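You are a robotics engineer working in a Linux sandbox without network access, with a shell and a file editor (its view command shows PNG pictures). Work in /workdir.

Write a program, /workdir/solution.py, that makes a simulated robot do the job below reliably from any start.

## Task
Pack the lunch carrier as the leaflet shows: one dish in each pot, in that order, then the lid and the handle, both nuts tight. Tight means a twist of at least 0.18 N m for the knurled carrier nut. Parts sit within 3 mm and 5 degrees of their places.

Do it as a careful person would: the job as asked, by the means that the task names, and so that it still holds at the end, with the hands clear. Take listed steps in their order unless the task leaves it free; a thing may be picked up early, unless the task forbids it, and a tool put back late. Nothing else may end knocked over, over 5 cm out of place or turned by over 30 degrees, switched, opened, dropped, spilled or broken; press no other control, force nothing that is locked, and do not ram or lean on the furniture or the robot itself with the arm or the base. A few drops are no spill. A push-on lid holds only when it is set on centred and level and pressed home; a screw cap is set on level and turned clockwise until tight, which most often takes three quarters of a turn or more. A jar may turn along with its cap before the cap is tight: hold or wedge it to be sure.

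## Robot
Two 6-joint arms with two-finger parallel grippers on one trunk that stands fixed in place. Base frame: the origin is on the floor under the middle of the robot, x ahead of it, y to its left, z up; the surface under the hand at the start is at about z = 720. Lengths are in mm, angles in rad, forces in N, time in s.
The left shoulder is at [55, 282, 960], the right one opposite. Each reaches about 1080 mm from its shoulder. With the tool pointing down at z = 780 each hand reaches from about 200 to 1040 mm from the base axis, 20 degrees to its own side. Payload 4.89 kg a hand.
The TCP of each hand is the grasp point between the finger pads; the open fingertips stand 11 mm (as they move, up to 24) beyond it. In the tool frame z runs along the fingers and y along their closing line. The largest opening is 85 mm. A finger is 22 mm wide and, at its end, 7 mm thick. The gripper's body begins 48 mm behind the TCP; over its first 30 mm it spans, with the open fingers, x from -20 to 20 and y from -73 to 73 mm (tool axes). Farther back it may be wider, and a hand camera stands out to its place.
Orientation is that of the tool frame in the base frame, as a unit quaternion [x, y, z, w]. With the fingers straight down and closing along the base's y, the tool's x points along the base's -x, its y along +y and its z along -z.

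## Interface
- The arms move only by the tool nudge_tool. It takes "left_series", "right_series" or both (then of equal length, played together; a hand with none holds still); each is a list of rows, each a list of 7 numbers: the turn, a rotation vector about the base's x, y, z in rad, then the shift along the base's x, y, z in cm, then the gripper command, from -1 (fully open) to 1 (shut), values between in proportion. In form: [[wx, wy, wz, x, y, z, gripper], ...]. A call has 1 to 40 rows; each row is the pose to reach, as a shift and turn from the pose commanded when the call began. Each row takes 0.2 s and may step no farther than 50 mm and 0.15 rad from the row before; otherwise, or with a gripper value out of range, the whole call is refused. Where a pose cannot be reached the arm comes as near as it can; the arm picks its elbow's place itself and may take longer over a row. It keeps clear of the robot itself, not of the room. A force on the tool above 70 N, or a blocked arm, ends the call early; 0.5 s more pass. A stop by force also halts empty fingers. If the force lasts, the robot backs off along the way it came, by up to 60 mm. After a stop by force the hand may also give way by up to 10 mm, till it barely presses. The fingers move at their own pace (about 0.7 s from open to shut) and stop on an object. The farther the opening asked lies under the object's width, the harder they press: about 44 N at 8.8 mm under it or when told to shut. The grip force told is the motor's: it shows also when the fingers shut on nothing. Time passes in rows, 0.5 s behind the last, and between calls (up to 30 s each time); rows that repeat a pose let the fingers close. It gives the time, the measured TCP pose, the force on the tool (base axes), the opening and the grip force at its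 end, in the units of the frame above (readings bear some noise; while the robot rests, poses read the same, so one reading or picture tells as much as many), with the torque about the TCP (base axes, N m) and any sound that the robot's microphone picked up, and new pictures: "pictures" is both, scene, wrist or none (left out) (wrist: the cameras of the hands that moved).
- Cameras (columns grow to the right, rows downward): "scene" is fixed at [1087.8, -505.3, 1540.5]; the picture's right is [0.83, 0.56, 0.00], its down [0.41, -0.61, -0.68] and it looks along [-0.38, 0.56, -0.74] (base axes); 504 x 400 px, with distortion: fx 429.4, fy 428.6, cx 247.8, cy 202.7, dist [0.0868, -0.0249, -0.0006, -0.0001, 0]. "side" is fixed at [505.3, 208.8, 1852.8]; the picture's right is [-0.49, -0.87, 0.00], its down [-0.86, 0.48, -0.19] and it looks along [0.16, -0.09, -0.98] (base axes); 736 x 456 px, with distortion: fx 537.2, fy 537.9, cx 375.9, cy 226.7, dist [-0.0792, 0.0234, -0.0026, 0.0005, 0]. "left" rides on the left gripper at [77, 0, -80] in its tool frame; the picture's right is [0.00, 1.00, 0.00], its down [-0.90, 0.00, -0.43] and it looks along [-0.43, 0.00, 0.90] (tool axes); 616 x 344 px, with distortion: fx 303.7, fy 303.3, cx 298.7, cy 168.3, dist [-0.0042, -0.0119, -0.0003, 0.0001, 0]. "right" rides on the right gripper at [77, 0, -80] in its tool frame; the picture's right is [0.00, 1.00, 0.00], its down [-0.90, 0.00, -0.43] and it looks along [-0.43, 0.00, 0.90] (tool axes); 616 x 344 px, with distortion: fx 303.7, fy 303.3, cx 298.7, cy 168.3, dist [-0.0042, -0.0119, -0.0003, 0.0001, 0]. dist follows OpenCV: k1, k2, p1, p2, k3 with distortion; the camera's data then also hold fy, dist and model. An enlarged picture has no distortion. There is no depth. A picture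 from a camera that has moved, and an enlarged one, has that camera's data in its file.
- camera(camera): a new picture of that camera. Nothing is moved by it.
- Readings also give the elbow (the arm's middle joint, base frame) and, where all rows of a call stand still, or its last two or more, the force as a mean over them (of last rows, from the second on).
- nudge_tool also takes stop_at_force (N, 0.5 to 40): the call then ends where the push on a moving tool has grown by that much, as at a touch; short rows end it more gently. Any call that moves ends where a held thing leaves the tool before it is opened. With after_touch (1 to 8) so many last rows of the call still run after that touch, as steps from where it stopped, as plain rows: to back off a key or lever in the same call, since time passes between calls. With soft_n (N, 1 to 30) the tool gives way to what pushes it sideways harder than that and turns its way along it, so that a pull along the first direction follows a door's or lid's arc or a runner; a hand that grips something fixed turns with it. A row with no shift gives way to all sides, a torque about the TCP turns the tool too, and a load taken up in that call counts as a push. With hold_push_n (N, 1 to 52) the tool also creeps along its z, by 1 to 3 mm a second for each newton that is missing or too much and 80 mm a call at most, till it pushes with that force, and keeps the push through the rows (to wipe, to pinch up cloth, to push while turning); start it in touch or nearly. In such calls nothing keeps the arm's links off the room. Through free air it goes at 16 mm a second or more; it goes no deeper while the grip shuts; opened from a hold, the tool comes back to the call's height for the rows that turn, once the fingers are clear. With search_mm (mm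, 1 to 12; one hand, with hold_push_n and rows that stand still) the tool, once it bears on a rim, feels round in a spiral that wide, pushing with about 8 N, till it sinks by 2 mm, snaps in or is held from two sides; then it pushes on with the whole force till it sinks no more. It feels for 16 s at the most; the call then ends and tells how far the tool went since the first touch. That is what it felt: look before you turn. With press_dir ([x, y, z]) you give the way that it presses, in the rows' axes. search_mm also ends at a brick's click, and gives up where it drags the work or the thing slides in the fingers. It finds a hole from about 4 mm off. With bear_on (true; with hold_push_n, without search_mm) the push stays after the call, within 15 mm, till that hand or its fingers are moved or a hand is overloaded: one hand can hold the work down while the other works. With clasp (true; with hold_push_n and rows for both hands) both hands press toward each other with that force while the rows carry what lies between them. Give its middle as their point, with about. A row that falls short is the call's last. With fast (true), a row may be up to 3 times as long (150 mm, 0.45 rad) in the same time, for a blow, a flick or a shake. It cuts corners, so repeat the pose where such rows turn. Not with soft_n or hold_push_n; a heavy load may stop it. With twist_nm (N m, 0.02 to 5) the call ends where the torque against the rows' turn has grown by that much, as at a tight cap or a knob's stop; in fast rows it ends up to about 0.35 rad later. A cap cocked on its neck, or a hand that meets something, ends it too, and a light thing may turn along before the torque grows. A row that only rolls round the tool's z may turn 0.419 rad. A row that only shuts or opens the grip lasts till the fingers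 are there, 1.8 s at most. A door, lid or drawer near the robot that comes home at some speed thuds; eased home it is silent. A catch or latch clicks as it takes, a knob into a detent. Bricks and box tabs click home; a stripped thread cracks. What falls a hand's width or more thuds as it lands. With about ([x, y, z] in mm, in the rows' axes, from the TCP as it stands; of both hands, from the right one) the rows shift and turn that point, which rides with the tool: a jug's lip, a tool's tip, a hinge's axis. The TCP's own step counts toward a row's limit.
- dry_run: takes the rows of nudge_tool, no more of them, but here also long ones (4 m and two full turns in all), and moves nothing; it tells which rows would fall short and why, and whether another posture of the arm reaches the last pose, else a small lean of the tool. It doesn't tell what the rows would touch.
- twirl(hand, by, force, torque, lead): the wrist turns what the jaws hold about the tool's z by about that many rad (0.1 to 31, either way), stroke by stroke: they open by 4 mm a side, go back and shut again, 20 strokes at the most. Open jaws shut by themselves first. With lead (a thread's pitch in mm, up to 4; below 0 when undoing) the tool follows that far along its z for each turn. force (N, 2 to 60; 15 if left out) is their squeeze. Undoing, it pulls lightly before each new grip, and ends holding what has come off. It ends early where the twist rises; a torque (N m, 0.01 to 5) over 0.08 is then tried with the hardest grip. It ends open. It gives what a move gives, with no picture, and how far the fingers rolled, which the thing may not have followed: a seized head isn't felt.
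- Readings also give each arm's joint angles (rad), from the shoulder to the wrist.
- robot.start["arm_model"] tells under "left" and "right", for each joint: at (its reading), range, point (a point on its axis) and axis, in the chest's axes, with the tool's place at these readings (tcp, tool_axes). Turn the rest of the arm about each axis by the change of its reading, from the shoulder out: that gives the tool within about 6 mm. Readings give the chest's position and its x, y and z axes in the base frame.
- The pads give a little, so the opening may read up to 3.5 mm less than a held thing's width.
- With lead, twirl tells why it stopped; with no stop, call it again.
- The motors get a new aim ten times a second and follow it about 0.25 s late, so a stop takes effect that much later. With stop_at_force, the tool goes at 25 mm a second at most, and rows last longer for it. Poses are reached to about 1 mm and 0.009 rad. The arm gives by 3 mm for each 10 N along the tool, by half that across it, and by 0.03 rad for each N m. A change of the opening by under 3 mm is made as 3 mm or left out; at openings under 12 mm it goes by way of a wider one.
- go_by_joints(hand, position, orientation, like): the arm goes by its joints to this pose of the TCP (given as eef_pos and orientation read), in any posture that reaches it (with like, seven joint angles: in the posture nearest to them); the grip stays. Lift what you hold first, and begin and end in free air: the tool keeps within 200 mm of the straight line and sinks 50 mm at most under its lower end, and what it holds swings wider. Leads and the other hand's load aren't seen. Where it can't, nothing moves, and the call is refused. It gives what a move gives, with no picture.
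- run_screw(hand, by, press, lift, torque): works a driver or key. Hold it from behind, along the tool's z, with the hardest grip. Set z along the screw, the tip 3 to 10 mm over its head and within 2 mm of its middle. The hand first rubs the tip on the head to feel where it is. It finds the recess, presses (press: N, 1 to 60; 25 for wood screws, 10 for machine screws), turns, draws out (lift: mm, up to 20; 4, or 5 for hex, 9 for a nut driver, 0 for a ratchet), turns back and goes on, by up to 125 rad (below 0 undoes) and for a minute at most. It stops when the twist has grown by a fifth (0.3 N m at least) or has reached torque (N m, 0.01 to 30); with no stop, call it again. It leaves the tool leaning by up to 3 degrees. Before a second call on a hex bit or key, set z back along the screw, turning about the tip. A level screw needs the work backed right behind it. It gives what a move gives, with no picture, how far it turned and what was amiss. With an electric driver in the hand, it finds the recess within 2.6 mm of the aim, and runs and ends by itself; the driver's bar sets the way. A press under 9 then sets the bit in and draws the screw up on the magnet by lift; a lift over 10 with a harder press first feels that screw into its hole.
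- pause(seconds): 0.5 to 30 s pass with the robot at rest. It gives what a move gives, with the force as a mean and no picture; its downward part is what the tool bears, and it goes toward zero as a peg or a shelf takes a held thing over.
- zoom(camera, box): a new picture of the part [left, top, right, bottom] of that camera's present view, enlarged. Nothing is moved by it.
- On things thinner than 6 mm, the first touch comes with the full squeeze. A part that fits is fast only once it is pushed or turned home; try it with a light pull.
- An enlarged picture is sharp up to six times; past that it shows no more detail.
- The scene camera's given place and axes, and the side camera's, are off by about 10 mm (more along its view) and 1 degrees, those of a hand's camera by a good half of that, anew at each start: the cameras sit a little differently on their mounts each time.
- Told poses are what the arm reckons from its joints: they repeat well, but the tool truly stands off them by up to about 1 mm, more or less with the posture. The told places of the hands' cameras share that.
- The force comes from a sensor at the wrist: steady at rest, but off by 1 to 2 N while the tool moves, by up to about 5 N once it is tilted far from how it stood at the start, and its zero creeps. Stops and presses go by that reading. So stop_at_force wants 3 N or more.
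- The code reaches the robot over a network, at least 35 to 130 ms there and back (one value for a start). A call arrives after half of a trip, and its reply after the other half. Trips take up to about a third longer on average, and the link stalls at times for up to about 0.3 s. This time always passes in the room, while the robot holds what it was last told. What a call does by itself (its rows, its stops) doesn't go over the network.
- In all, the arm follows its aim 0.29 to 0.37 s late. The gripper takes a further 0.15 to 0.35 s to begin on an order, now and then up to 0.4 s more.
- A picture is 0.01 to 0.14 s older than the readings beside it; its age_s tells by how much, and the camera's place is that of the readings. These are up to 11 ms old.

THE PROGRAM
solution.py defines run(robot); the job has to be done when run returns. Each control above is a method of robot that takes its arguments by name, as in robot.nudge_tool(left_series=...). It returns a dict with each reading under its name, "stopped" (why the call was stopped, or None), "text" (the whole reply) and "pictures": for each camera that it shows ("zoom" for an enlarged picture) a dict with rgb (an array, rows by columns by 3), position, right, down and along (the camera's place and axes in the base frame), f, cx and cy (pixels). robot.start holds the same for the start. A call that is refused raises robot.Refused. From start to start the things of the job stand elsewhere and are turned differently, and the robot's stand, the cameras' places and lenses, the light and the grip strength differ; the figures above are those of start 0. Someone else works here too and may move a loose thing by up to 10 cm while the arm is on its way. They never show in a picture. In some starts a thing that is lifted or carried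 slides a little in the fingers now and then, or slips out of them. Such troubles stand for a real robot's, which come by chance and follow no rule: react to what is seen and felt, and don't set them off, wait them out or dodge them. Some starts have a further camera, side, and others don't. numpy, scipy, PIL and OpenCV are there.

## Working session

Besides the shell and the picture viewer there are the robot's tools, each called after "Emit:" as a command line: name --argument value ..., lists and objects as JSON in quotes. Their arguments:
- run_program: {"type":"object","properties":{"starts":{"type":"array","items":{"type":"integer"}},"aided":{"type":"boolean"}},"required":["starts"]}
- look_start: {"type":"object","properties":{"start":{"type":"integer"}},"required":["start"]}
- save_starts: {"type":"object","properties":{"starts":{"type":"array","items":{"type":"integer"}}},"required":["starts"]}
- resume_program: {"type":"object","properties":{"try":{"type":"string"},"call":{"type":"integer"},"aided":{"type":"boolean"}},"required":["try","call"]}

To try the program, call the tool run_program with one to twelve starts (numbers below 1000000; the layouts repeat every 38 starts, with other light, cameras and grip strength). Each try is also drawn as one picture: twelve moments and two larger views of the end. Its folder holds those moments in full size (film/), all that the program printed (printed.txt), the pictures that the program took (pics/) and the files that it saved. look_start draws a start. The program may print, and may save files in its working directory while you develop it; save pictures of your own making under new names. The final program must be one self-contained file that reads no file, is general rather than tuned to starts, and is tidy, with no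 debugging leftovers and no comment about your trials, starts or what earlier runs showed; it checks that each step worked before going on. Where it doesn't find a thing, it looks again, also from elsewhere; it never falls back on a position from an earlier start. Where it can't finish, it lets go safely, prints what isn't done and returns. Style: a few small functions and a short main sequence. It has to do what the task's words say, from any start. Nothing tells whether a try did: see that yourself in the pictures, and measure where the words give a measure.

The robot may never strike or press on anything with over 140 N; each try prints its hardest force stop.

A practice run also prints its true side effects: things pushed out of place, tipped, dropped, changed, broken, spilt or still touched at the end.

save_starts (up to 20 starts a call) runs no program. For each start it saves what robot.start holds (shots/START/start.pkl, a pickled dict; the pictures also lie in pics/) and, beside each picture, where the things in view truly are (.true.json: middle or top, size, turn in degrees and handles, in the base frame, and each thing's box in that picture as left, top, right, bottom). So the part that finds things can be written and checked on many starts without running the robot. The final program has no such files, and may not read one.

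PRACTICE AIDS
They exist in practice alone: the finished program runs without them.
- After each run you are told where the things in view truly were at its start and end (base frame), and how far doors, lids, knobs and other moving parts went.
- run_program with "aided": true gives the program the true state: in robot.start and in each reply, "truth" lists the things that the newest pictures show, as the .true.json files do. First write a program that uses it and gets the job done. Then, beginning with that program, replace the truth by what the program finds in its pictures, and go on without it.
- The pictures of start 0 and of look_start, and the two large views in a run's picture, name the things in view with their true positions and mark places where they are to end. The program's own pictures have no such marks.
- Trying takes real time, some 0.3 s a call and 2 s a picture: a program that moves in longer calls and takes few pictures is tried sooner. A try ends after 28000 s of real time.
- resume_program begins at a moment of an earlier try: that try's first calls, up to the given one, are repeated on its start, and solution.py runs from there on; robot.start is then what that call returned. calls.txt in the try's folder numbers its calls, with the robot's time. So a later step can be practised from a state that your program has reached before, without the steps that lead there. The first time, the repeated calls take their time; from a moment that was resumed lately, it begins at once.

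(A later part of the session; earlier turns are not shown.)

```bash
cd /workdir && cat src/a_shapes.py src/e_nuts.py src/f_main.py
```

```text
"""Packs the lunch carrier: four pots with a dish in each, the lid, the handle and two nuts.

The parts are found by colour and measured by fitting their shapes to the edges in the hand
cameras' pictures. Lengths are in mm and angles in rad; a pose is a 4 x 4 matrix.
"""
import math
from contextlib import suppress
from dataclasses import dataclass, replace
from functools import lru_cache
from itertools import combinations, islice

import cv2
import numpy as np
from numpy.linalg import inv, norm
from scipy.optimize import least_squares
from scipy.spatial.transform import Rotation

X, Y, Z = np.eye(3)


class Trouble(Exception):
    """A step did not work, and may be tried again."""


class GiveUp(Exception):
    """The job cannot be finished."""


# ---------------------------------------------------------------- geometry

def pose(place=(0, 0, 0), turn=(0, 0, 0)):
    T = np.eye(4)
    T[:3, :3] = Rotation.from_rotvec(turn).as_matrix()
    T[:3, 3] = place
    return T


def turned(angle, axis=Z):
    return pose(turn=angle * axis)


def apply(T, points):
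    return np.asarray(points, float) @ np.swapaxes(T[..., :3, :3], -1, -2) + (
        T[:3, 3] if T.ndim == 2 else T[:, None, :3, 3])


def unit(v):
    return v / np.maximum(norm(v, axis=-1, keepdims=True), 1e-9)


def rotvec(T):
    return Rotation.from_matrix(T[:3, :3]).as_rotvec()


def swing(a, b):
    """The shortest turn from direction a to direction b."""
    return unit(np.cross(a, b)) * math.acos(np.clip(a @ b, -1, 1))


def tilt(T):
    return math.acos(np.clip(T[2, 2], -1, 1))


def heading(T):
    return math.atan2(T[1, 0] - T[0, 1], T[0, 0] + T[1, 1])


def levelled(T, pivot):
    """T turned level about this point of its own."""
    return pose(apply(T, pivot), swing(T[:3, 2], Z)) @ pose(turn=rotvec(T)) @ pose(-pivot)


def raised(T, height):
    return pose(height * Z) @ T


def distance(a, b):
    return norm(a[:3, 3] - b[:3, 3])


def around(count):
    return (np.arange(count) - count // 2) * math.tau / count


def circle(radius, z, count=64):
    a = around(count)
    return np.column_stack([radius * np.cos(a), radius * np.sin(a), np.full(count, z)])


@dataclass(eq=False)
class Piece:
    """A convex body of revolution, perhaps with a bore."""
    profile: list       # (radius, height) pairs
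    T: np.ndarray = None
    bore: float = -1
    rings: list = ()    # (radius, height) of the circles that show on its top or underside
    outline: float = 0  # how far its outline can be trusted to show: polished flanks mirror the table
    weight: float = 1   # of its edges in a fit

    def __post_init__(self):
        self.T = pose() if self.T is None else self.T
        radii, heights = zip(*self.profile)
        self.tube = np.r_[inv(self.T).ravel(), self.bore, max(radii), min(heights), max(heights)]
        self.skin = apply(self.T, np.vstack([circle(r, z) for r, z in self.profile]))
        self.loops = [(apply(self.T, circle(r, z)), self.T[:3, 2] * (1 if z > min(heights) else -1))
                      for r, z in self.rings]


def rod(start, end, radius, **more):
    line = np.subtract(end, start)
    return Piece([(radius, 0), (radius, norm(line))], pose(start, swing(Z, unit(line))), **more)


def tubes(pieces, T):
    """The pieces at pose T as plain tubes, one a row: base-to-tube matrix, radii and heights."""
    rows = np.array([piece.tube for piece in pieces])
    rows[:, :16] = (rows[:, :16].reshape(-1, 4, 4) @ inv(T)).reshape(-1, 16)
    return rows


def blocked(solids, eye, points):
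    """For each tube and point, whether the tube stands between the point and the eye."""
    frames, (bore, radius, low, high) = solids[:, :16].reshape(-1, 4, 4), solids[:, 16:].T[..., None]
    a = apply(frames, points)
    d = apply(frames, [eye]) - a + 1e-9
    first, last = np.clip(np.sort([(low + 0.3 - a[..., 2]) / d[..., 2],
                                   (high - 0.3 - a[..., 2]) / d[..., 2]], axis=0), 0, 1)
    aa, ad, dd = (p[..., 0] * q[..., 0] + p[..., 1] * q[..., 1] for p, q in ((a, a), (a, d), (d, d)))
    r0, r1, least = (np.sqrt(abs(aa + 2 * t * ad + t * t * dd))
                     for t in (first, last, np.clip(-ad / dd, first, last)))
    return (last > first) & (least < radius - 0.3) & (np.maximum(r0, r1) > bore + 0.3)


def clearance(solids, points):
    """The least distance from any of the points to any of the tubes."""
    frames, (bore, radius, low, high) = solids[:, :16].reshape(-1, 4, 4), solids[:, 16:].T[..., None]
    a = apply(frames, points)
    r, z = np.hypot(a[..., 0], a[..., 1]), a[..., 2]
    return np.maximum(np.maximum(r - radius, bore - r), np.maximum(low - z, z - high)).min(initial=99)


# ---------------------------------------------------------------- the parts

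BOARD = 730                     # about the height of what the parts stand on
DOWN = turned(math.pi, Y)       # fingers straight down, the camera on the robot's side
ROD_X, ROD_TOP = 68, 171.5      # the frame's rods; each part's x runs through its two ears
POT_SEAT, POT_STEP, POT_FLOOR, LID_SEAT, HANDLE_SEAT = 6, 34, 6, 142, 150
NUT_START, NUT_SEAT, NUT_PITCH = 160, 153.5, 1.0


def fingertip(width):
    """How far the fingertips stand beyond the TCP at this opening."""
    return 24 - 57.15 * (0.9948 - math.sqrt(1 - (width / 114.3 - 0.102) ** 2))


@dataclass
class Grip:
    width: float        # of what is between the fingers
    squeeze: float      # the opening to ask for
    wide: float         # the opening to come with, where there is room
    loose: float        # the opening to let go with
    point: tuple        # where the pads meet the part
    bite: float         # how far the fingertips reach past that point
    ways: list          # turns of the whole grasp: (about the part's axis, of the hand, lean, its axis)
    wedged: bool = False    # the fingers are set to their gap first, and then slid down over it

    def pose(self, swivel, spin, lean, axis):
        """The tool's pose in the part's frame."""
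        rise = 5 * abs(math.sin(lean))      # keeps the corner of a leaning finger off the table
        return (turned(swivel) @ pose(self.point + (rise if abs(lean) < 2 else -3 - rise) * Z) @ turned(spin)
                @ turned(lean, axis) @ DOWN @ pose((self.bite - fingertip(self.width)) * Z))


@dataclass(eq=False)
class Kind:
    name: str
    pieces: list        # its origin is the middle of its foot
    colour: tuple       # log red/green, log blue/green and log brightness, against the wood
    patch: tuple        # radius and height of the patch that has this colour
    grip: Grip
    spins: int          # in how many ways, turned about its axis, it may be taken and put down
    entry: float = None     # the height at which a rod enters it
    shading: float = 1      # how much brightness counts in its edges, beside colour
    slack: float = 1.6      # by how many pixels its edges may stray from the model's
    rescue: Grip = None     # to get it out of a bad place or posture, where that takes another grip

    def __post_init__(self):
        self.points = np.vstack([piece.skin[::4] for piece in self.pieces])
        self.middle = Z * self.points[:, 2].max() / 2
        self.radius = norm(self.points - self.middle, axis=1).max()
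        self.eared = self.spins <= 2


def ears(radius, top, tab):
    return [piece for side in (1, -1) for piece in (
        Piece([(radius, top - 4), (radius, top)], pose(side * ROD_X * X), bore=4, rings=[(radius, top), (4, top)]),
        Piece([(6.5, top - 4), (6.5, top + 1)], pose(side * tab * X)))]


def leaning(most, swivels=(0,), spins=(0,), axis=Y):
    sizes = 0, 0.1, 0.2, 0.3, 0.45, 0.6, 0.8, 1, 1.15, 1.3, 1.6, 1.9, 2.3, 2.5, 2.7, 2.85, 3
    leans = sorted({side * lean for lean in sizes for side in (1, -1) if lean <= most})
    return [(swivel, spin, lean, axis) for lean in leans for swivel in swivels for spin in spins]


def dish(name, pieces, colour, width, squeeze, height, wedged=False, **more):
    grip = Grip(width, squeeze, width + 16, width + 6, (0, 0, height), max(height - 6, 6), leaning(1.0), wedged)
    return Kind(name, pieces, colour, (width / 2 - 1, 20), grip, 24, shading=0.35, **more)


THREADS = [Piece([(3.05, 150), (3.05, ROD_TOP - 1), (2.2, ROD_TOP)], pose(s * ROD_X * X), outline=1) for s in (1, -1)]
FRAME = Kind('frame', [Piece([(58, 0), (58, 6)], rings=[(58, 6)])] + THREADS + [
    piece for s in (1, -1) for piece in (rod((s * ROD_X, 0, 6), (s * ROD_X, 0, 150), 2.85, outline=1),
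                                         Piece([(11, 0), (11, 7)], pose(s * 60 * X)))],
             (-0.2, 0.32, 0.2), (58, 6), None, 1)
POT = Kind('pot', [Piece([(54.05, 35.5), (54.05, 37.4)], bore=50.9, rings=[(54.05, 37.4), (50.9, 37.4)]),
                   Piece([(53.5, 4), (53.5, 35.5)], bore=51, rings=[(54.05, 35.5), (50.9, 35.5)], weight=0.6),
                   Piece([(49, 0), (49, 6)])] + ears(9.5, 30, 59),
           (-0.18, 0.26, 0.25), (50, 20),
           Grip(5, 0, 30, 16, (0, 52.3, 28), 8, leaning(0.3, (0, 0.2, -0.2), around(2))), 2, entry=26)
POT.rescue = replace(POT.grip, ways=leaning(0.6, (0, 0.45, -0.45, 0.9, -0.9), around(2)))
LID = Kind('lid', [Piece([(55, 4), (55, 7)], rings=[(55, 6.7)]), Piece([(49, 0), (49, 4)]),
                   Piece([(11, 18), (11, 26.5), (9.5, 28)], outline=0.5), Piece([(7.5, 7), (7.5, 18)])]
           + ears(9.5, 8, 57), (-0.48, 0.84, -0.25), (55, 8),
           Grip(22, 0, 45, 36, (0, 0, 22), 9, leaning(0.45, spins=[math.pi / 2])), 2, entry=4)
HANDLE = Kind('handle', [Piece([(7, -31), (8.75, -20), (8.75, 20), (7, 31)], pose(52.5 * Z, swing(Z, X)), outline=1)] + [
    piece for s in (1, -1) for piece in (rod((s * 36, 0, 11), (s * 33, 0, 52), 2.2, outline=0.3),
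                                         rod((s * 54, 0, 3), (s * 36, 0, 11), 2.2, outline=0.3))] + ears(12, 4, 56),
              (0.5, 0.17, -0.43), (14, 55),
              Grip(17.5, 0, 36, 30, (0, 0, 52.5), 14, leaning(0.45, axis=X)), 2, entry=0,
              rescue=Grip(72, 0, 85, 85, (0, 0, 42), 4, leaning(1.9, spins=[math.pi / 2])))
NUT = Kind('nut', [Piece([(13.5, 7), (13.5, 16)], rings=[(13.5, 7), (13.5, 16)], outline=0.7),
                   Piece([(6, 0), (6, 7)], rings=[(6, 0)], outline=0.7),
                   Piece([(3, 0), (3, 16)], rings=[(3, 0), (3, 16)], weight=2)], (0.08, -0.46, -0.3), (13.5, 12),
           Grip(27, 24, 42, 35, (0, 0, 11.5), 4, leaning(3)), 24, entry=0, shading=0.6)
DISHES = [
    dish('corn cake', [Piece([(26, 0), (28, 4.6), (27.8, 15), (25.4, 18.5), (19, 23)], outline=1)],
         (-0.14, 0.05, 0.42), 56, 49.8, 11, slack=2.6),
    dish('pork patty', [Piece([(25.2, 0), (27, 4.8), (27, 13.4), (26, 16.2), (23, 20)], outline=1)],
         (0.17, 0.13, -0.35), 54, 51.5, 11, wedged=True, slack=2.6),
    dish('sauce tub', [Piece([(24.5, 17.7), (24.5, 22)], outline=1), Piece([(18.6, 0), (23.4, 17.7)], outline=1)],
         (-0.75, -0.13, -0.08), 49, 47, 18),
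    dish('flan', [Piece([(27, 19), (27, 20)], rings=[(27, 20), (23.9, 20)]), Piece([(21, 0), (25.5, 19)])],
         (0.15, -0.5, 0.03), 54, 48, 18)]


class Part:
    """One thing: its pose is kept relative to what carries it, a hand or the frame, if any."""

    def __init__(self, kind):
        self.kind, self.on, self.local = kind, None, None
        self.home = self.seat = None        # where it was picked up, and its place in the frame
        self.grip, self.pinches = kind.grip, 0

    @property
    def known(self):
        return self.local is not None and getattr(self.on, 'known', True)

    @property
    def T(self):
        return self.local if self.on is None else self.on.T @ self.local

    @T.setter
    def T(self, T):
        self.local = T if self.on is None else inv(self.on.T) @ T

    def rest_on(self, carrier):
        T, self.on = self.T, carrier
        self.T = T

    @property
    def middle(self):
        return apply(self.T, self.kind.middle)

    @property
    def points(self):
        return apply(self.T, self.kind.points)


def solids_of(parts):
    return np.vstack([np.empty((0, 20))] + [tubes(part.kind.pieces, part.T) for part in parts])


@lru_cache(maxsize=None)
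def gripper(width):
    """The gripper's pieces and points on their surfaces, in the tool frame."""
    tip, bars = fingertip(width), []
    for side in (1, -1):
        for half, out, back, radius in ((11, 4, 4, 4), (11, 5, 12, 5), (11, 6, 21, 6), (11, 7, 31, 7),
                                        (20, 14, 47, 13)):
            bars.append((np.array([-half, side * (width / 2 + out), tip - back]), 2 * half * X, radius))
        bars.append((np.array([-20, side * (width / 3 + 27), -58]), 40 * X, 18))
    bars += [(np.array([-57, 0, -98]), 157 * X, 25), (-132 * Z, 60 * Z, 38), (-260 * Z, 130 * Z, 46)]
    pieces = [rod(start, start + line, radius) for start, line, radius in bars]
    points = [apply(piece.T, circle(radius, z, max(8, radius)))
              for piece, (_, line, radius) in zip(pieces, bars)
              for z in np.linspace(0, norm(line), int(norm(line) / max(7, radius / 2)) + 1)]
    return pieces, np.vstack(points)


# ---------------------------------------------------------------- turning the nuts

STROKE = 0.5        # the fingers clear the handle within this angle, either way
SNUG, FIRM, AMPLE = 0.13, 0.24, 0.38        # twists in N m; the task asks for 0.18


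class Turner:
    """A hand at a nut on its rod. It turns the nut in short strokes and holds it in between,
    so that the carrier does not turn along with the other nut."""

    def __init__(self, table, hand, nut):
        self.handle, self.hand, self.nut = table.handle, hand, nut
        self.snug = self.tight = False
        nut.local = pose(nut.local[:3, 3]) @ turned(math.pi * (nut.local[0, 3] > 0))    # camera outward
        leans = [x * X + y * Y for x in np.linspace(-0.3, 0.3, 21) for y in np.linspace(-0.4, 0, 14)]
        self.grasp = min((NUT.grip.pose(0, 0, norm(lean), unit(lean)) for lean in leans), key=self.awkwardness)

    def awkwardness(self, grasp):
        stretch = max(self.hand.stretch(self.nut.T @ turned(a) @ grasp) for a in (-STROKE, 0, STROKE))
        return max(stretch + 5 - LONGEST, 0) + norm(grasp[:2, 2] * (30, 60))

    def at(self, angle, lift=0):
        return raised(self.nut.T @ turned(angle) @ self.grasp, lift)

    def on_thread(self, angle):
        return self.at(angle, (angle - STROKE) / math.tau * NUT_PITCH), self.hand.opening

    def measure(self, lift=0):
        """Measures the nut from both ends of the stroke."""
        hand, nut, views = self.hand, self.nut, []
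        hand.grip(NUT.grip.loose)
        for angle in (-STROKE, STROKE):
            hand.travel(hand.eased(self.at(angle, lift)))
            views.append(hand.look(nut.points, 8).behind([self.handle]))
        T = fit(NUT, views, nut.T, (6, 5, 4, 3, 2, 2), (0, 0, 0, 1, 1, 1))
        if match(NUT, views, T) < FAIR_MATCH:
            raise Trouble('a nut is not where it had been')
        nut.T = T

    def take_hold(self, opening):
        self.hand.grip(NUT.grip.loose)
        self.hand.go(self.at(STROKE))
        self.hand.grip(opening)
        if abs(self.hand.width - NUT.grip.width) > 2.5:
            raise Trouble('the fingers missed a nut')

    def arrive(self):
        self.measure(30)
        self.hand.go(self.hand.eased(self.at(0, 20)))
        if self.hand.go(self.at(0), step=3, touch=4):
            raise Trouble('the fingers met something beside a nut')
        self.measure()
        self.take_hold(NUT.grip.squeeze)

    def run_down(self):
        """One quick, light stroke, which ends where the nut comes to bear."""
        self.take_hold(NUT.grip.squeeze)
        self.snug = bool(self.hand.play([self.on_thread(a) for a in np.linspace(STROKE, -STROKE, 9)[1:]], twist_nm=SNUG))
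        self.nut.local[2, 3] = max(self.nut.local[2, 3] - STROKE / math.pi * NUT_PITCH, NUT_SEAT - 1)

    def twist(self, angle):
        self.hand.play([self.on_thread(angle)] * 5)
        return self.hand.moment[2]

    def tighten(self):
        """One slow stroke with the hardest grip. The nut is tight when it withstands the twist."""
        self.hand.grip(NUT.grip.loose)
        self.hand.go(self.at(STROKE))
        zero, twists = self.twist(STROKE), []
        self.take_hold(0)
        for angle in np.linspace(STROKE, -STROKE, 26)[1:]:
            twists.append(self.twist(angle) - zero)
            self.tight = len(twists) > 3 and (min(twists[-4:]) > FIRM or min(twists[-2:]) > AMPLE)
            if self.tight:
                return


def face_robot(table, daring):
    """Turns the carrier by its handle, if need be, so that each hand has one rod on its side."""
    frame, handle = table.frame, table.handle
    skew = heading(frame.T) % math.pi - math.pi / 2
    if abs(skew) < 0.45:
        return
    choice = plan(table, handle, [handle.T @ turned(-skew)], 0, daring)
    if not choice:
        raise Trouble('no way to grasp the handle')
    hand, grasp, start, end = choice
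    take(table, hand, handle, grasp, start)
    start, held = frame.T, inv(frame.T) @ hand.T
    try:
        for angle in np.linspace(0, heading(inv(handle.T) @ end), 13)[1:]:
            frame.T = start @ turned(angle)
            hand.go(frame.T @ held, step=3)
    finally:
        release(hand, frame)
        handle.local = nearest_spin(HANDLE, handle.seat, handle.local)
    table.see(frame)


def start_nuts(table):
    """Sets a nut on each rod."""
    left = math.copysign(1, table.frame.T[1, 0])
    for nut, side in zip(table.nuts, (-left, left)):
        if nut.on is table.frame:
            table.see(nut)
        if nut.on is not table.frame or norm(nut.local[:2, 3] - (side * ROD_X, 0)) > 4:
            pack(table, nut, pose((side * ROD_X, 0, NUT_START)))


def turn_nuts(table):
    """Both nuts go down in step, or the first would lever up the lid."""
    nuts = sorted(table.nuts, key=lambda nut: -nut.T[1, 3])
    turners = [Turner(table, hand, nut) for hand, nut in zip(table.hands, nuts)]
    table.call_on(turners[0].hand)
    try:
        for turner in turners:
            turner.arrive()
        for _ in range(55):
            for turner in turners:
                if not turner.snug:
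                    turner.run_down()
                elif not turner.tight and all(each.snug for each in turners):
                    turner.tighten()
    finally:
        for hand in table.hands:
            hand.grip(NUT.grip.loose)
    for turner in turners:
        turner.measure()
        if not turner.tight or turner.nut.local[2, 3] > NUT_SEAT + 2.5:
            raise Trouble('a nut is not down and tight')


def fasten(table):
    for attempt in range(5):
        try:
            let_go(table)
            table.see(table.frame)
            face_robot(table, 0.7 * attempt)
            start_nuts(table)
            return turn_nuts(table)
        except Trouble as trouble:
            print(f'Trying again: {trouble}.')
    raise GiveUp('the nuts could not be tightened')


def withdraw(table):
    for _ in range(3):
        try:
            let_go(table)
            for hand in table.hands:
                hand.park()
            return
        except Trouble as trouble:
            print(f'Trying again: {trouble}.')


def run(robot):
    table = Table(robot)
    try:
        table.take_stock()
        for part, seat in stacking_list(table):
            pack(table, part, seat)
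        fasten(table)
        print('The carrier is packed, and both nuts are tight.')
    except Exception as reason:     # whatever it was, the hands are to let go safely
        print(f'The job is not done: {reason}.')
    withdraw(table)
```

```bash
cd /workdir && cat src/b_sight.py
```

```text
# ---------------------------------------------------------------- seeing

WORK_AREA, CELL = ((460, 1080), (-560, 700)), 3     # where parts are looked for, and how finely
GOOD_MATCH, FAIR_MATCH = 0.6, 0.5


def camera_pose(picture):
    axes = Rotation.from_matrix(np.column_stack([picture[k] for k in ('right', 'down', 'along')]))
    return pose(picture['position'], axes.as_rotvec())


class View:
    """One undistorted picture of a hand camera, as log colour ratios and log brightness."""

    def __init__(self, picture, hand):
        red, green, blue = cv2.split(cv2.GaussianBlur(np.log(picture['rgb'].astype(np.float32) + 12), (0, 0), 1))
        self.colour = cv2.merge([red - green, blue - green, (red + green + blue) / 3])
        self.f, self.centre = picture['f'], np.array([picture['cx'], picture['cy']])
        self.hand, self.told = hand, camera_pose(picture)
        self.hidden_by = self.fingers = tubes(gripper(round(hand.width))[0][:12], hand.T)

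    def behind(self, parts):
        """This view, minding what these parts hide."""
        self.hidden_by = np.vstack([self.fingers, solids_of(parts)])
        return self

    @property
    def eye(self):
        return self.told @ self.hand.mount

    def pixels(self, seen):
        return seen[..., :2] / np.maximum(seen[..., 2:], 1) * self.f + self.centre

    def project(self, points):
        return self.pixels(apply(inv(self.eye), points))

    def contains(self, pixels):
        return np.all((pixels > 3) & (pixels < np.array(self.colour.shape[1::-1]) - 4), axis=-1)

    def sample(self, pixels):
        return cv2.remap(self.colour, pixels.astype(np.float32), None, cv2.INTER_LINEAR,
                         borderMode=cv2.BORDER_REPLICATE)


def contours(kind, M, view):
    """Points on the part's outlines and rings, each with its normal in the picture, weight and piece."""
    eye, found = inv(M)[:3, 3], [np.zeros((0, 7))]
    for index, piece in enumerate(kind.pieces):
        loops = [(ring, 1) for ring, facing in piece.loops if unit(eye - ring[0]) @ facing > 0.15]
        if piece.outline:
            hull = cv2.convexHull(view.pixels(apply(M, piece.skin)).astype(np.float32), returnPoints=False)
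            loops.append((piece.skin[hull.ravel()], piece.outline))
        for loop, weight in loops:
            loop = np.vstack([loop, loop[:1]])
            steps = np.diff(view.pixels(apply(M, loop)), axis=0)
            arc = np.r_[0, np.cumsum(norm(steps, axis=1) + 1e-6)]
            count = int(np.clip(arc[-1] / 8, 18, 64))
            at = (np.arange(count) + 0.5) * arc[-1] / count
            found.append(np.column_stack([np.interp(at, arc, column) for column in loop.T] + [
                unit(steps[np.searchsorted(arc, at) - 1]) @ [[0, -1], [1, 0]],
                np.full(count, weight * piece.weight), np.full(count, index)]))
    return np.vstack(found)


def trace(kind, T, view):
    """The part's edges that this view should show: points, pixels, normals and weights."""
    rows = contours(kind, inv(view.eye) @ T, view)
    points = apply(T, rows[:, :3])
    pixels = view.project(points)
    hidden = blocked(np.vstack([tubes(kind.pieces, T), view.hidden_by]), view.eye[:3, 3], points)
    hidden[rows[:, 6].astype(int), np.arange(len(rows))] = False
    keep = ~hidden.any(axis=0) & view.contains(pixels)
    return rows[keep, :3], pixels[keep], rows[keep, 3:5], rows[keep, 5]


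def contrast(kind, step):
    return norm(step * np.float32([1.5, 1.5, kind.shading]), axis=-1)


def nearest_edges(kind, view, pixels, normals, reach):
    """For each point, the offset along its normal of a strong edge near it, and that edge's strength."""
    s = np.arange(-reach - 1, reach + 1.01, 0.5)
    line = pixels[:, None] + s[:, None] * normals[:, None]
    profile = sum(view.sample(line + k * normals[:, None, ::-1] * [1, -1]) for k in (-2, 0, 2)) / 3
    slope, s = contrast(kind, profile[:, 2:] - profile[:, :-2]), s[2:-2]
    before, here, after = slope[:, :-2], slope[:, 1:-1], slope[:, 2:]
    peaks = np.where((here >= before) & (here > after), here, 0)
    best = np.arange(len(pixels)), np.argmax(np.sqrt(peaks) * np.exp(-(s / reach) ** 2), axis=1)
    bend = np.minimum((before - 2 * here + after)[best], -1e-9)
    return s[best[1]] + np.clip(0.25 * (before - after)[best] / bend, -0.5, 0.5), peaks[best]


def fit(kind, views, T, reaches=(9, 6, 5, 4, 3, 2), free=(1,) * 6, with_mount=False):
    """Moves T, and perhaps the camera's mount, till the part's edges lie on those in the views.

    free tells which turns and shifts of T, in the part's axes, are allowed.
    """
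    for reach in reaches:
        stiffness = np.diag(np.where(np.r_[free, [with_mount] * 6], np.tile([40] * 3 + [0.03] * 3, 2), 1e12))
        pull = np.zeros(12)
        for view in views:
            points, pixels, normals, weights = trace(kind, T, view)
            if len(points) < 6:
                continue
            offsets, strengths = nearest_edges(kind, view, pixels, normals, reach)
            M = inv(view.eye) @ T
            seen = apply(M, points)
            g = np.column_stack([normals, -np.sum(normals * seen[:, :2], 1) / seen[:, 2]]) * view.f / seen[:, 2:]
            h = g @ M[:3, :3]
            J = np.hstack([np.cross(points, h), h, -np.cross(seen, g), -g])
            weights = weights * np.minimum(strengths / 0.08, 1) / (1 + (offsets / (0.35 * reach)) ** 2)
            stiffness += J.T @ (J * weights[:, None])
            pull += J.T @ (weights * offsets)
        step = np.linalg.solve(stiffness, pull)
        T = T @ pose(step[3:6], step[:3])
        if with_mount:
            views[0].hand.mount = views[0].hand.mount @ pose(step[9:], step[6:9])
    return T


def match(kind, views, T, slack=None):
    """The share of the part's edges that lie on an edge of the picture, in the worst view."""
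    shares = []
    for view in views:
        _, pixels, normals, weights = trace(kind, T, view)
        if len(pixels) < 8:
            return 0
        offsets, strengths = nearest_edges(kind, view, pixels, normals, 4)
        hits = np.minimum(strengths / 0.04, 1) / (1 + (offsets / (slack or kind.slack)) ** 4)
        shares.append(np.average(hits, weights=weights))
    return min(shares)


def polish(kind, views, first, free=(1,) * 6):
    """Shakes a fit loose from neighbouring edges: of many fits from nearby, the sharpest is kept."""
    T, best = first, match(kind, views, first, 1)
    for size in (1, 2.5) * 30:
        turn, shift = (size * np.random.normal(size=6) * free).reshape(2, 3)
        start = T @ turned(heading(inv(T) @ first)) @ pose(shift, turn / kind.radius)
        shaken = fit(kind, views, start, (5 + 2 * size, 5, 3, 2, 2), free)
        score = match(kind, views, shaken, 1)
        if score > best:
            best, T = score, shaken
    return T


def best_shift(kind, T, view, reach):
    """The shift in pixels that lays the part's edges best on those of the picture."""
    _, pixels, normals, _ = trace(kind, T, view)
    if len(pixels) < 6:
        return np.zeros(2)
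    some, s = slice(None, None, 1 + len(pixels) // 110), np.arange(-reach, reach + 1, 2.0)
    shifts = np.stack(np.meshgrid(s, s), axis=-1).reshape(-1, 1, 2)
    outer, inner = (view.sample(shifts + (pixels + k * normals)[some]) for k in (1.5, -1.5))
    return shifts[np.argmax(np.minimum(contrast(kind, outer - inner), 0.25).mean(axis=1)), 0]


def align(kind, views, T, reach=48, with_mount=False):
    """A coarse fit from farther off, by shifting only."""
    middle, mount = apply(T, kind.middle), views[0].hand.mount
    aims = [view.project(middle) + best_shift(kind, T, view, reach) for view in views]

    def misses(p):
        change = pose(p[3:6], p[6:] / 100) if with_mount else np.eye(4)
        return np.concatenate([view.pixels(apply(inv(view.eye @ change), middle + p[:3])) - aim
                               for view, aim in zip(views, aims)] + [p * np.repeat([0.2, 0.2, 2], 3)])

    p = least_squares(misses, np.zeros(9)).x
    if with_mount:
        views[0].hand.mount = mount @ pose(p[3:6], p[6:] / 100)
    return pose(p[:3]) @ T


def best_spin(kind, views, T):
    """T turned about its own axis till the ears or rods lie on edges."""
    def evidence(spun):
        total = 0
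        for view in views:
            _, pixels, normals, _ = trace(kind, spun, view)
            line = pixels[:, None] + np.array([-2.5, 2.5])[:, None] * normals[:, None]
            ends = view.sample(line) if len(line) else np.zeros((1, 2, 3))
            total += np.minimum(contrast(kind, ends[:, 1] - ends[:, 0]), 0.25).mean()
        return total
    return max((T @ turned(a / 2) for a in around(72)), key=evidence)


def postures(kind):
    """The ways in which the part may lie, the likeliest first."""
    if kind is FRAME:
        return [turned(a / 2) for a in around(12)]
    if kind is HANDLE:
        return [turned(a / 2) for a in around(48)] + [turned(a) @ turned(1.65, X) for a in around(72)]
    tilts = {NUT: [0.3, 0.72, 1.1, 1.57, math.pi], DISHES[2]: [0.4, 0.9, 1.3]}.get(kind, [0.2, 0.45])
    return [np.eye(4)] + [turned(a) @ turned(lean, X) for lean in tilts for a in around(8)]


def nearest_spin(kind, T, wanted):
    """The pose that looks like T and is turned most like the wanted one."""
    angle = heading(inv(T) @ wanted)
    return T @ turned(round(angle / math.pi) * math.pi if kind.eared else angle)


def settle(kind, views, T):
    """The final fit. What may as well stand level is taken to stand level."""
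    T = fit(kind, views, T, (6, 4, 3, 2) * 3)
    level = fit(kind, views, levelled(T, kind.middle), (6, 4, 3, 2), (0, 0, 1, 1, 1, 1))
    return level if match(kind, views, level, 1.6) > match(kind, views, T, 1.6) - 0.04 else T


def sunk(kind, T):
    return apply(T, kind.points)[:, 2].min() < BOARD - 15


def recognise(kind, views, guess, enough):
    """The best pose of such a part near the guess, and how well it matches."""
    pivot, reach = (kind.grip.point[2] * Z, 64) if kind is HANDLE else (kind.middle, 48)
    best = fit(kind, views, guess)
    score = 0 if sunk(kind, best) else match(kind, views, best)
    for posture in [pose(turn=rotvec(guess))] + postures(kind):
        if score > enough:
            break
        T = fit(kind, views, align(kind, views, pose(apply(guess, pivot)) @ posture @ pose(-pivot), reach))
        if kind.eared and kind is not HANDLE:
            T = fit(kind, views, best_spin(kind, views, T))
        share = match(kind, views, T)
        if share > score + 0.01 and not sunk(kind, T):
            best, score = T, share
    best = settle(kind, views, best)
    return best, match(kind, views, best)


def table_map(view, height, area):
    """The picture laid flat on the plane at this height, and where it shows that plane."""
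    grid = np.stack(np.meshgrid(*(np.arange(*span, CELL) for span in area), [height], indexing='ij'), axis=-1)[:, :, 0]
    pixels = view.project(grid)
    hidden = blocked(view.fingers, view.eye[:3, 3], grid[::4, ::4].reshape(-1, 3)).any(axis=0)
    hidden = cv2.resize(hidden.reshape(grid[::4, ::4].shape[:2]).astype(np.float32), grid.shape[1::-1])
    return grid, view.sample(pixels), view.contains(pixels) & (hidden == 0)


def wood_colour(views):
    maps = [table_map(view, BOARD, ((600, 950), (-300, 450))) for view in views]
    colours = np.vstack([colour[shown] for _, colour, shown in maps])
    return np.median(colours[(colours[:, 0] > 0.05) & (colours[:, 1] < -0.1)], axis=0)


def table_end(view):
    """The y at which the wood ends on the left, where the table meets a wall."""
    grid, colours, shown = table_map(view, BOARD - 10, ((550, 850), (300, 800)))
    wooden = shown & ((colours - view.hand.wood) @ (X - Y) > -0.3)
    return grid[0, wooden.sum(axis=0) > 0.4 * np.maximum(shown.sum(axis=0), 20), 1].max(initial=300)


def likeness(kind, colours, view):
    spread = np.array([0.07, 0.1, 0.25]) + 0.2 * np.abs(kind.colour)
    return np.exp(-np.sum(((colours - view.hand.wood - kind.colour) / spread) ** 2, axis=-1) / 2)


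def plausible(kind, views, T):
    """Whether such a part can be at T: not in the table and, if it is a small one, of the right colour."""
    radius, height = kind.patch
    patch = apply(T, np.vstack([circle(share * radius, height, 16) for share in (0.4, 0.7)]))
    likely = max(likeness(kind, np.median(view.sample(view.project(patch)[None])[0], axis=0), view) for view in views)
    return not sunk(kind, T) and (kind in (FRAME, POT, LID) or likely > 0.15)


def sightings(kind, views, foot):
    """Places where such a part's foot may be, by the colour and size of its patch, the best first."""
    radius, height = kind.patch
    r = norm(np.indices((61, 61)) - 30, axis=0) * CELL / radius
    disc, ring = (np.float32(mask / mask.sum()) for mask in (r < 0.85, (r > 1.2) & (r < 1.5)))
    best = 0
    for view in views:
        grid, colours, shown = table_map(view, foot + height, WORK_AREA)
        best = np.maximum(best, cv2.filter2D(np.float32(likeness(kind, colours, view) * shown), -1, disc - ring))
    while best.max() > 0.04:
        near = norm(grid - grid[np.unravel_index(np.argmax(best), best.shape)], axis=-1) < kind.radius
        yield np.average(grid[near], axis=0, weights=np.maximum(best[near] - best.max() / 2, 0)) - height * Z
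        best[near] = 0
```

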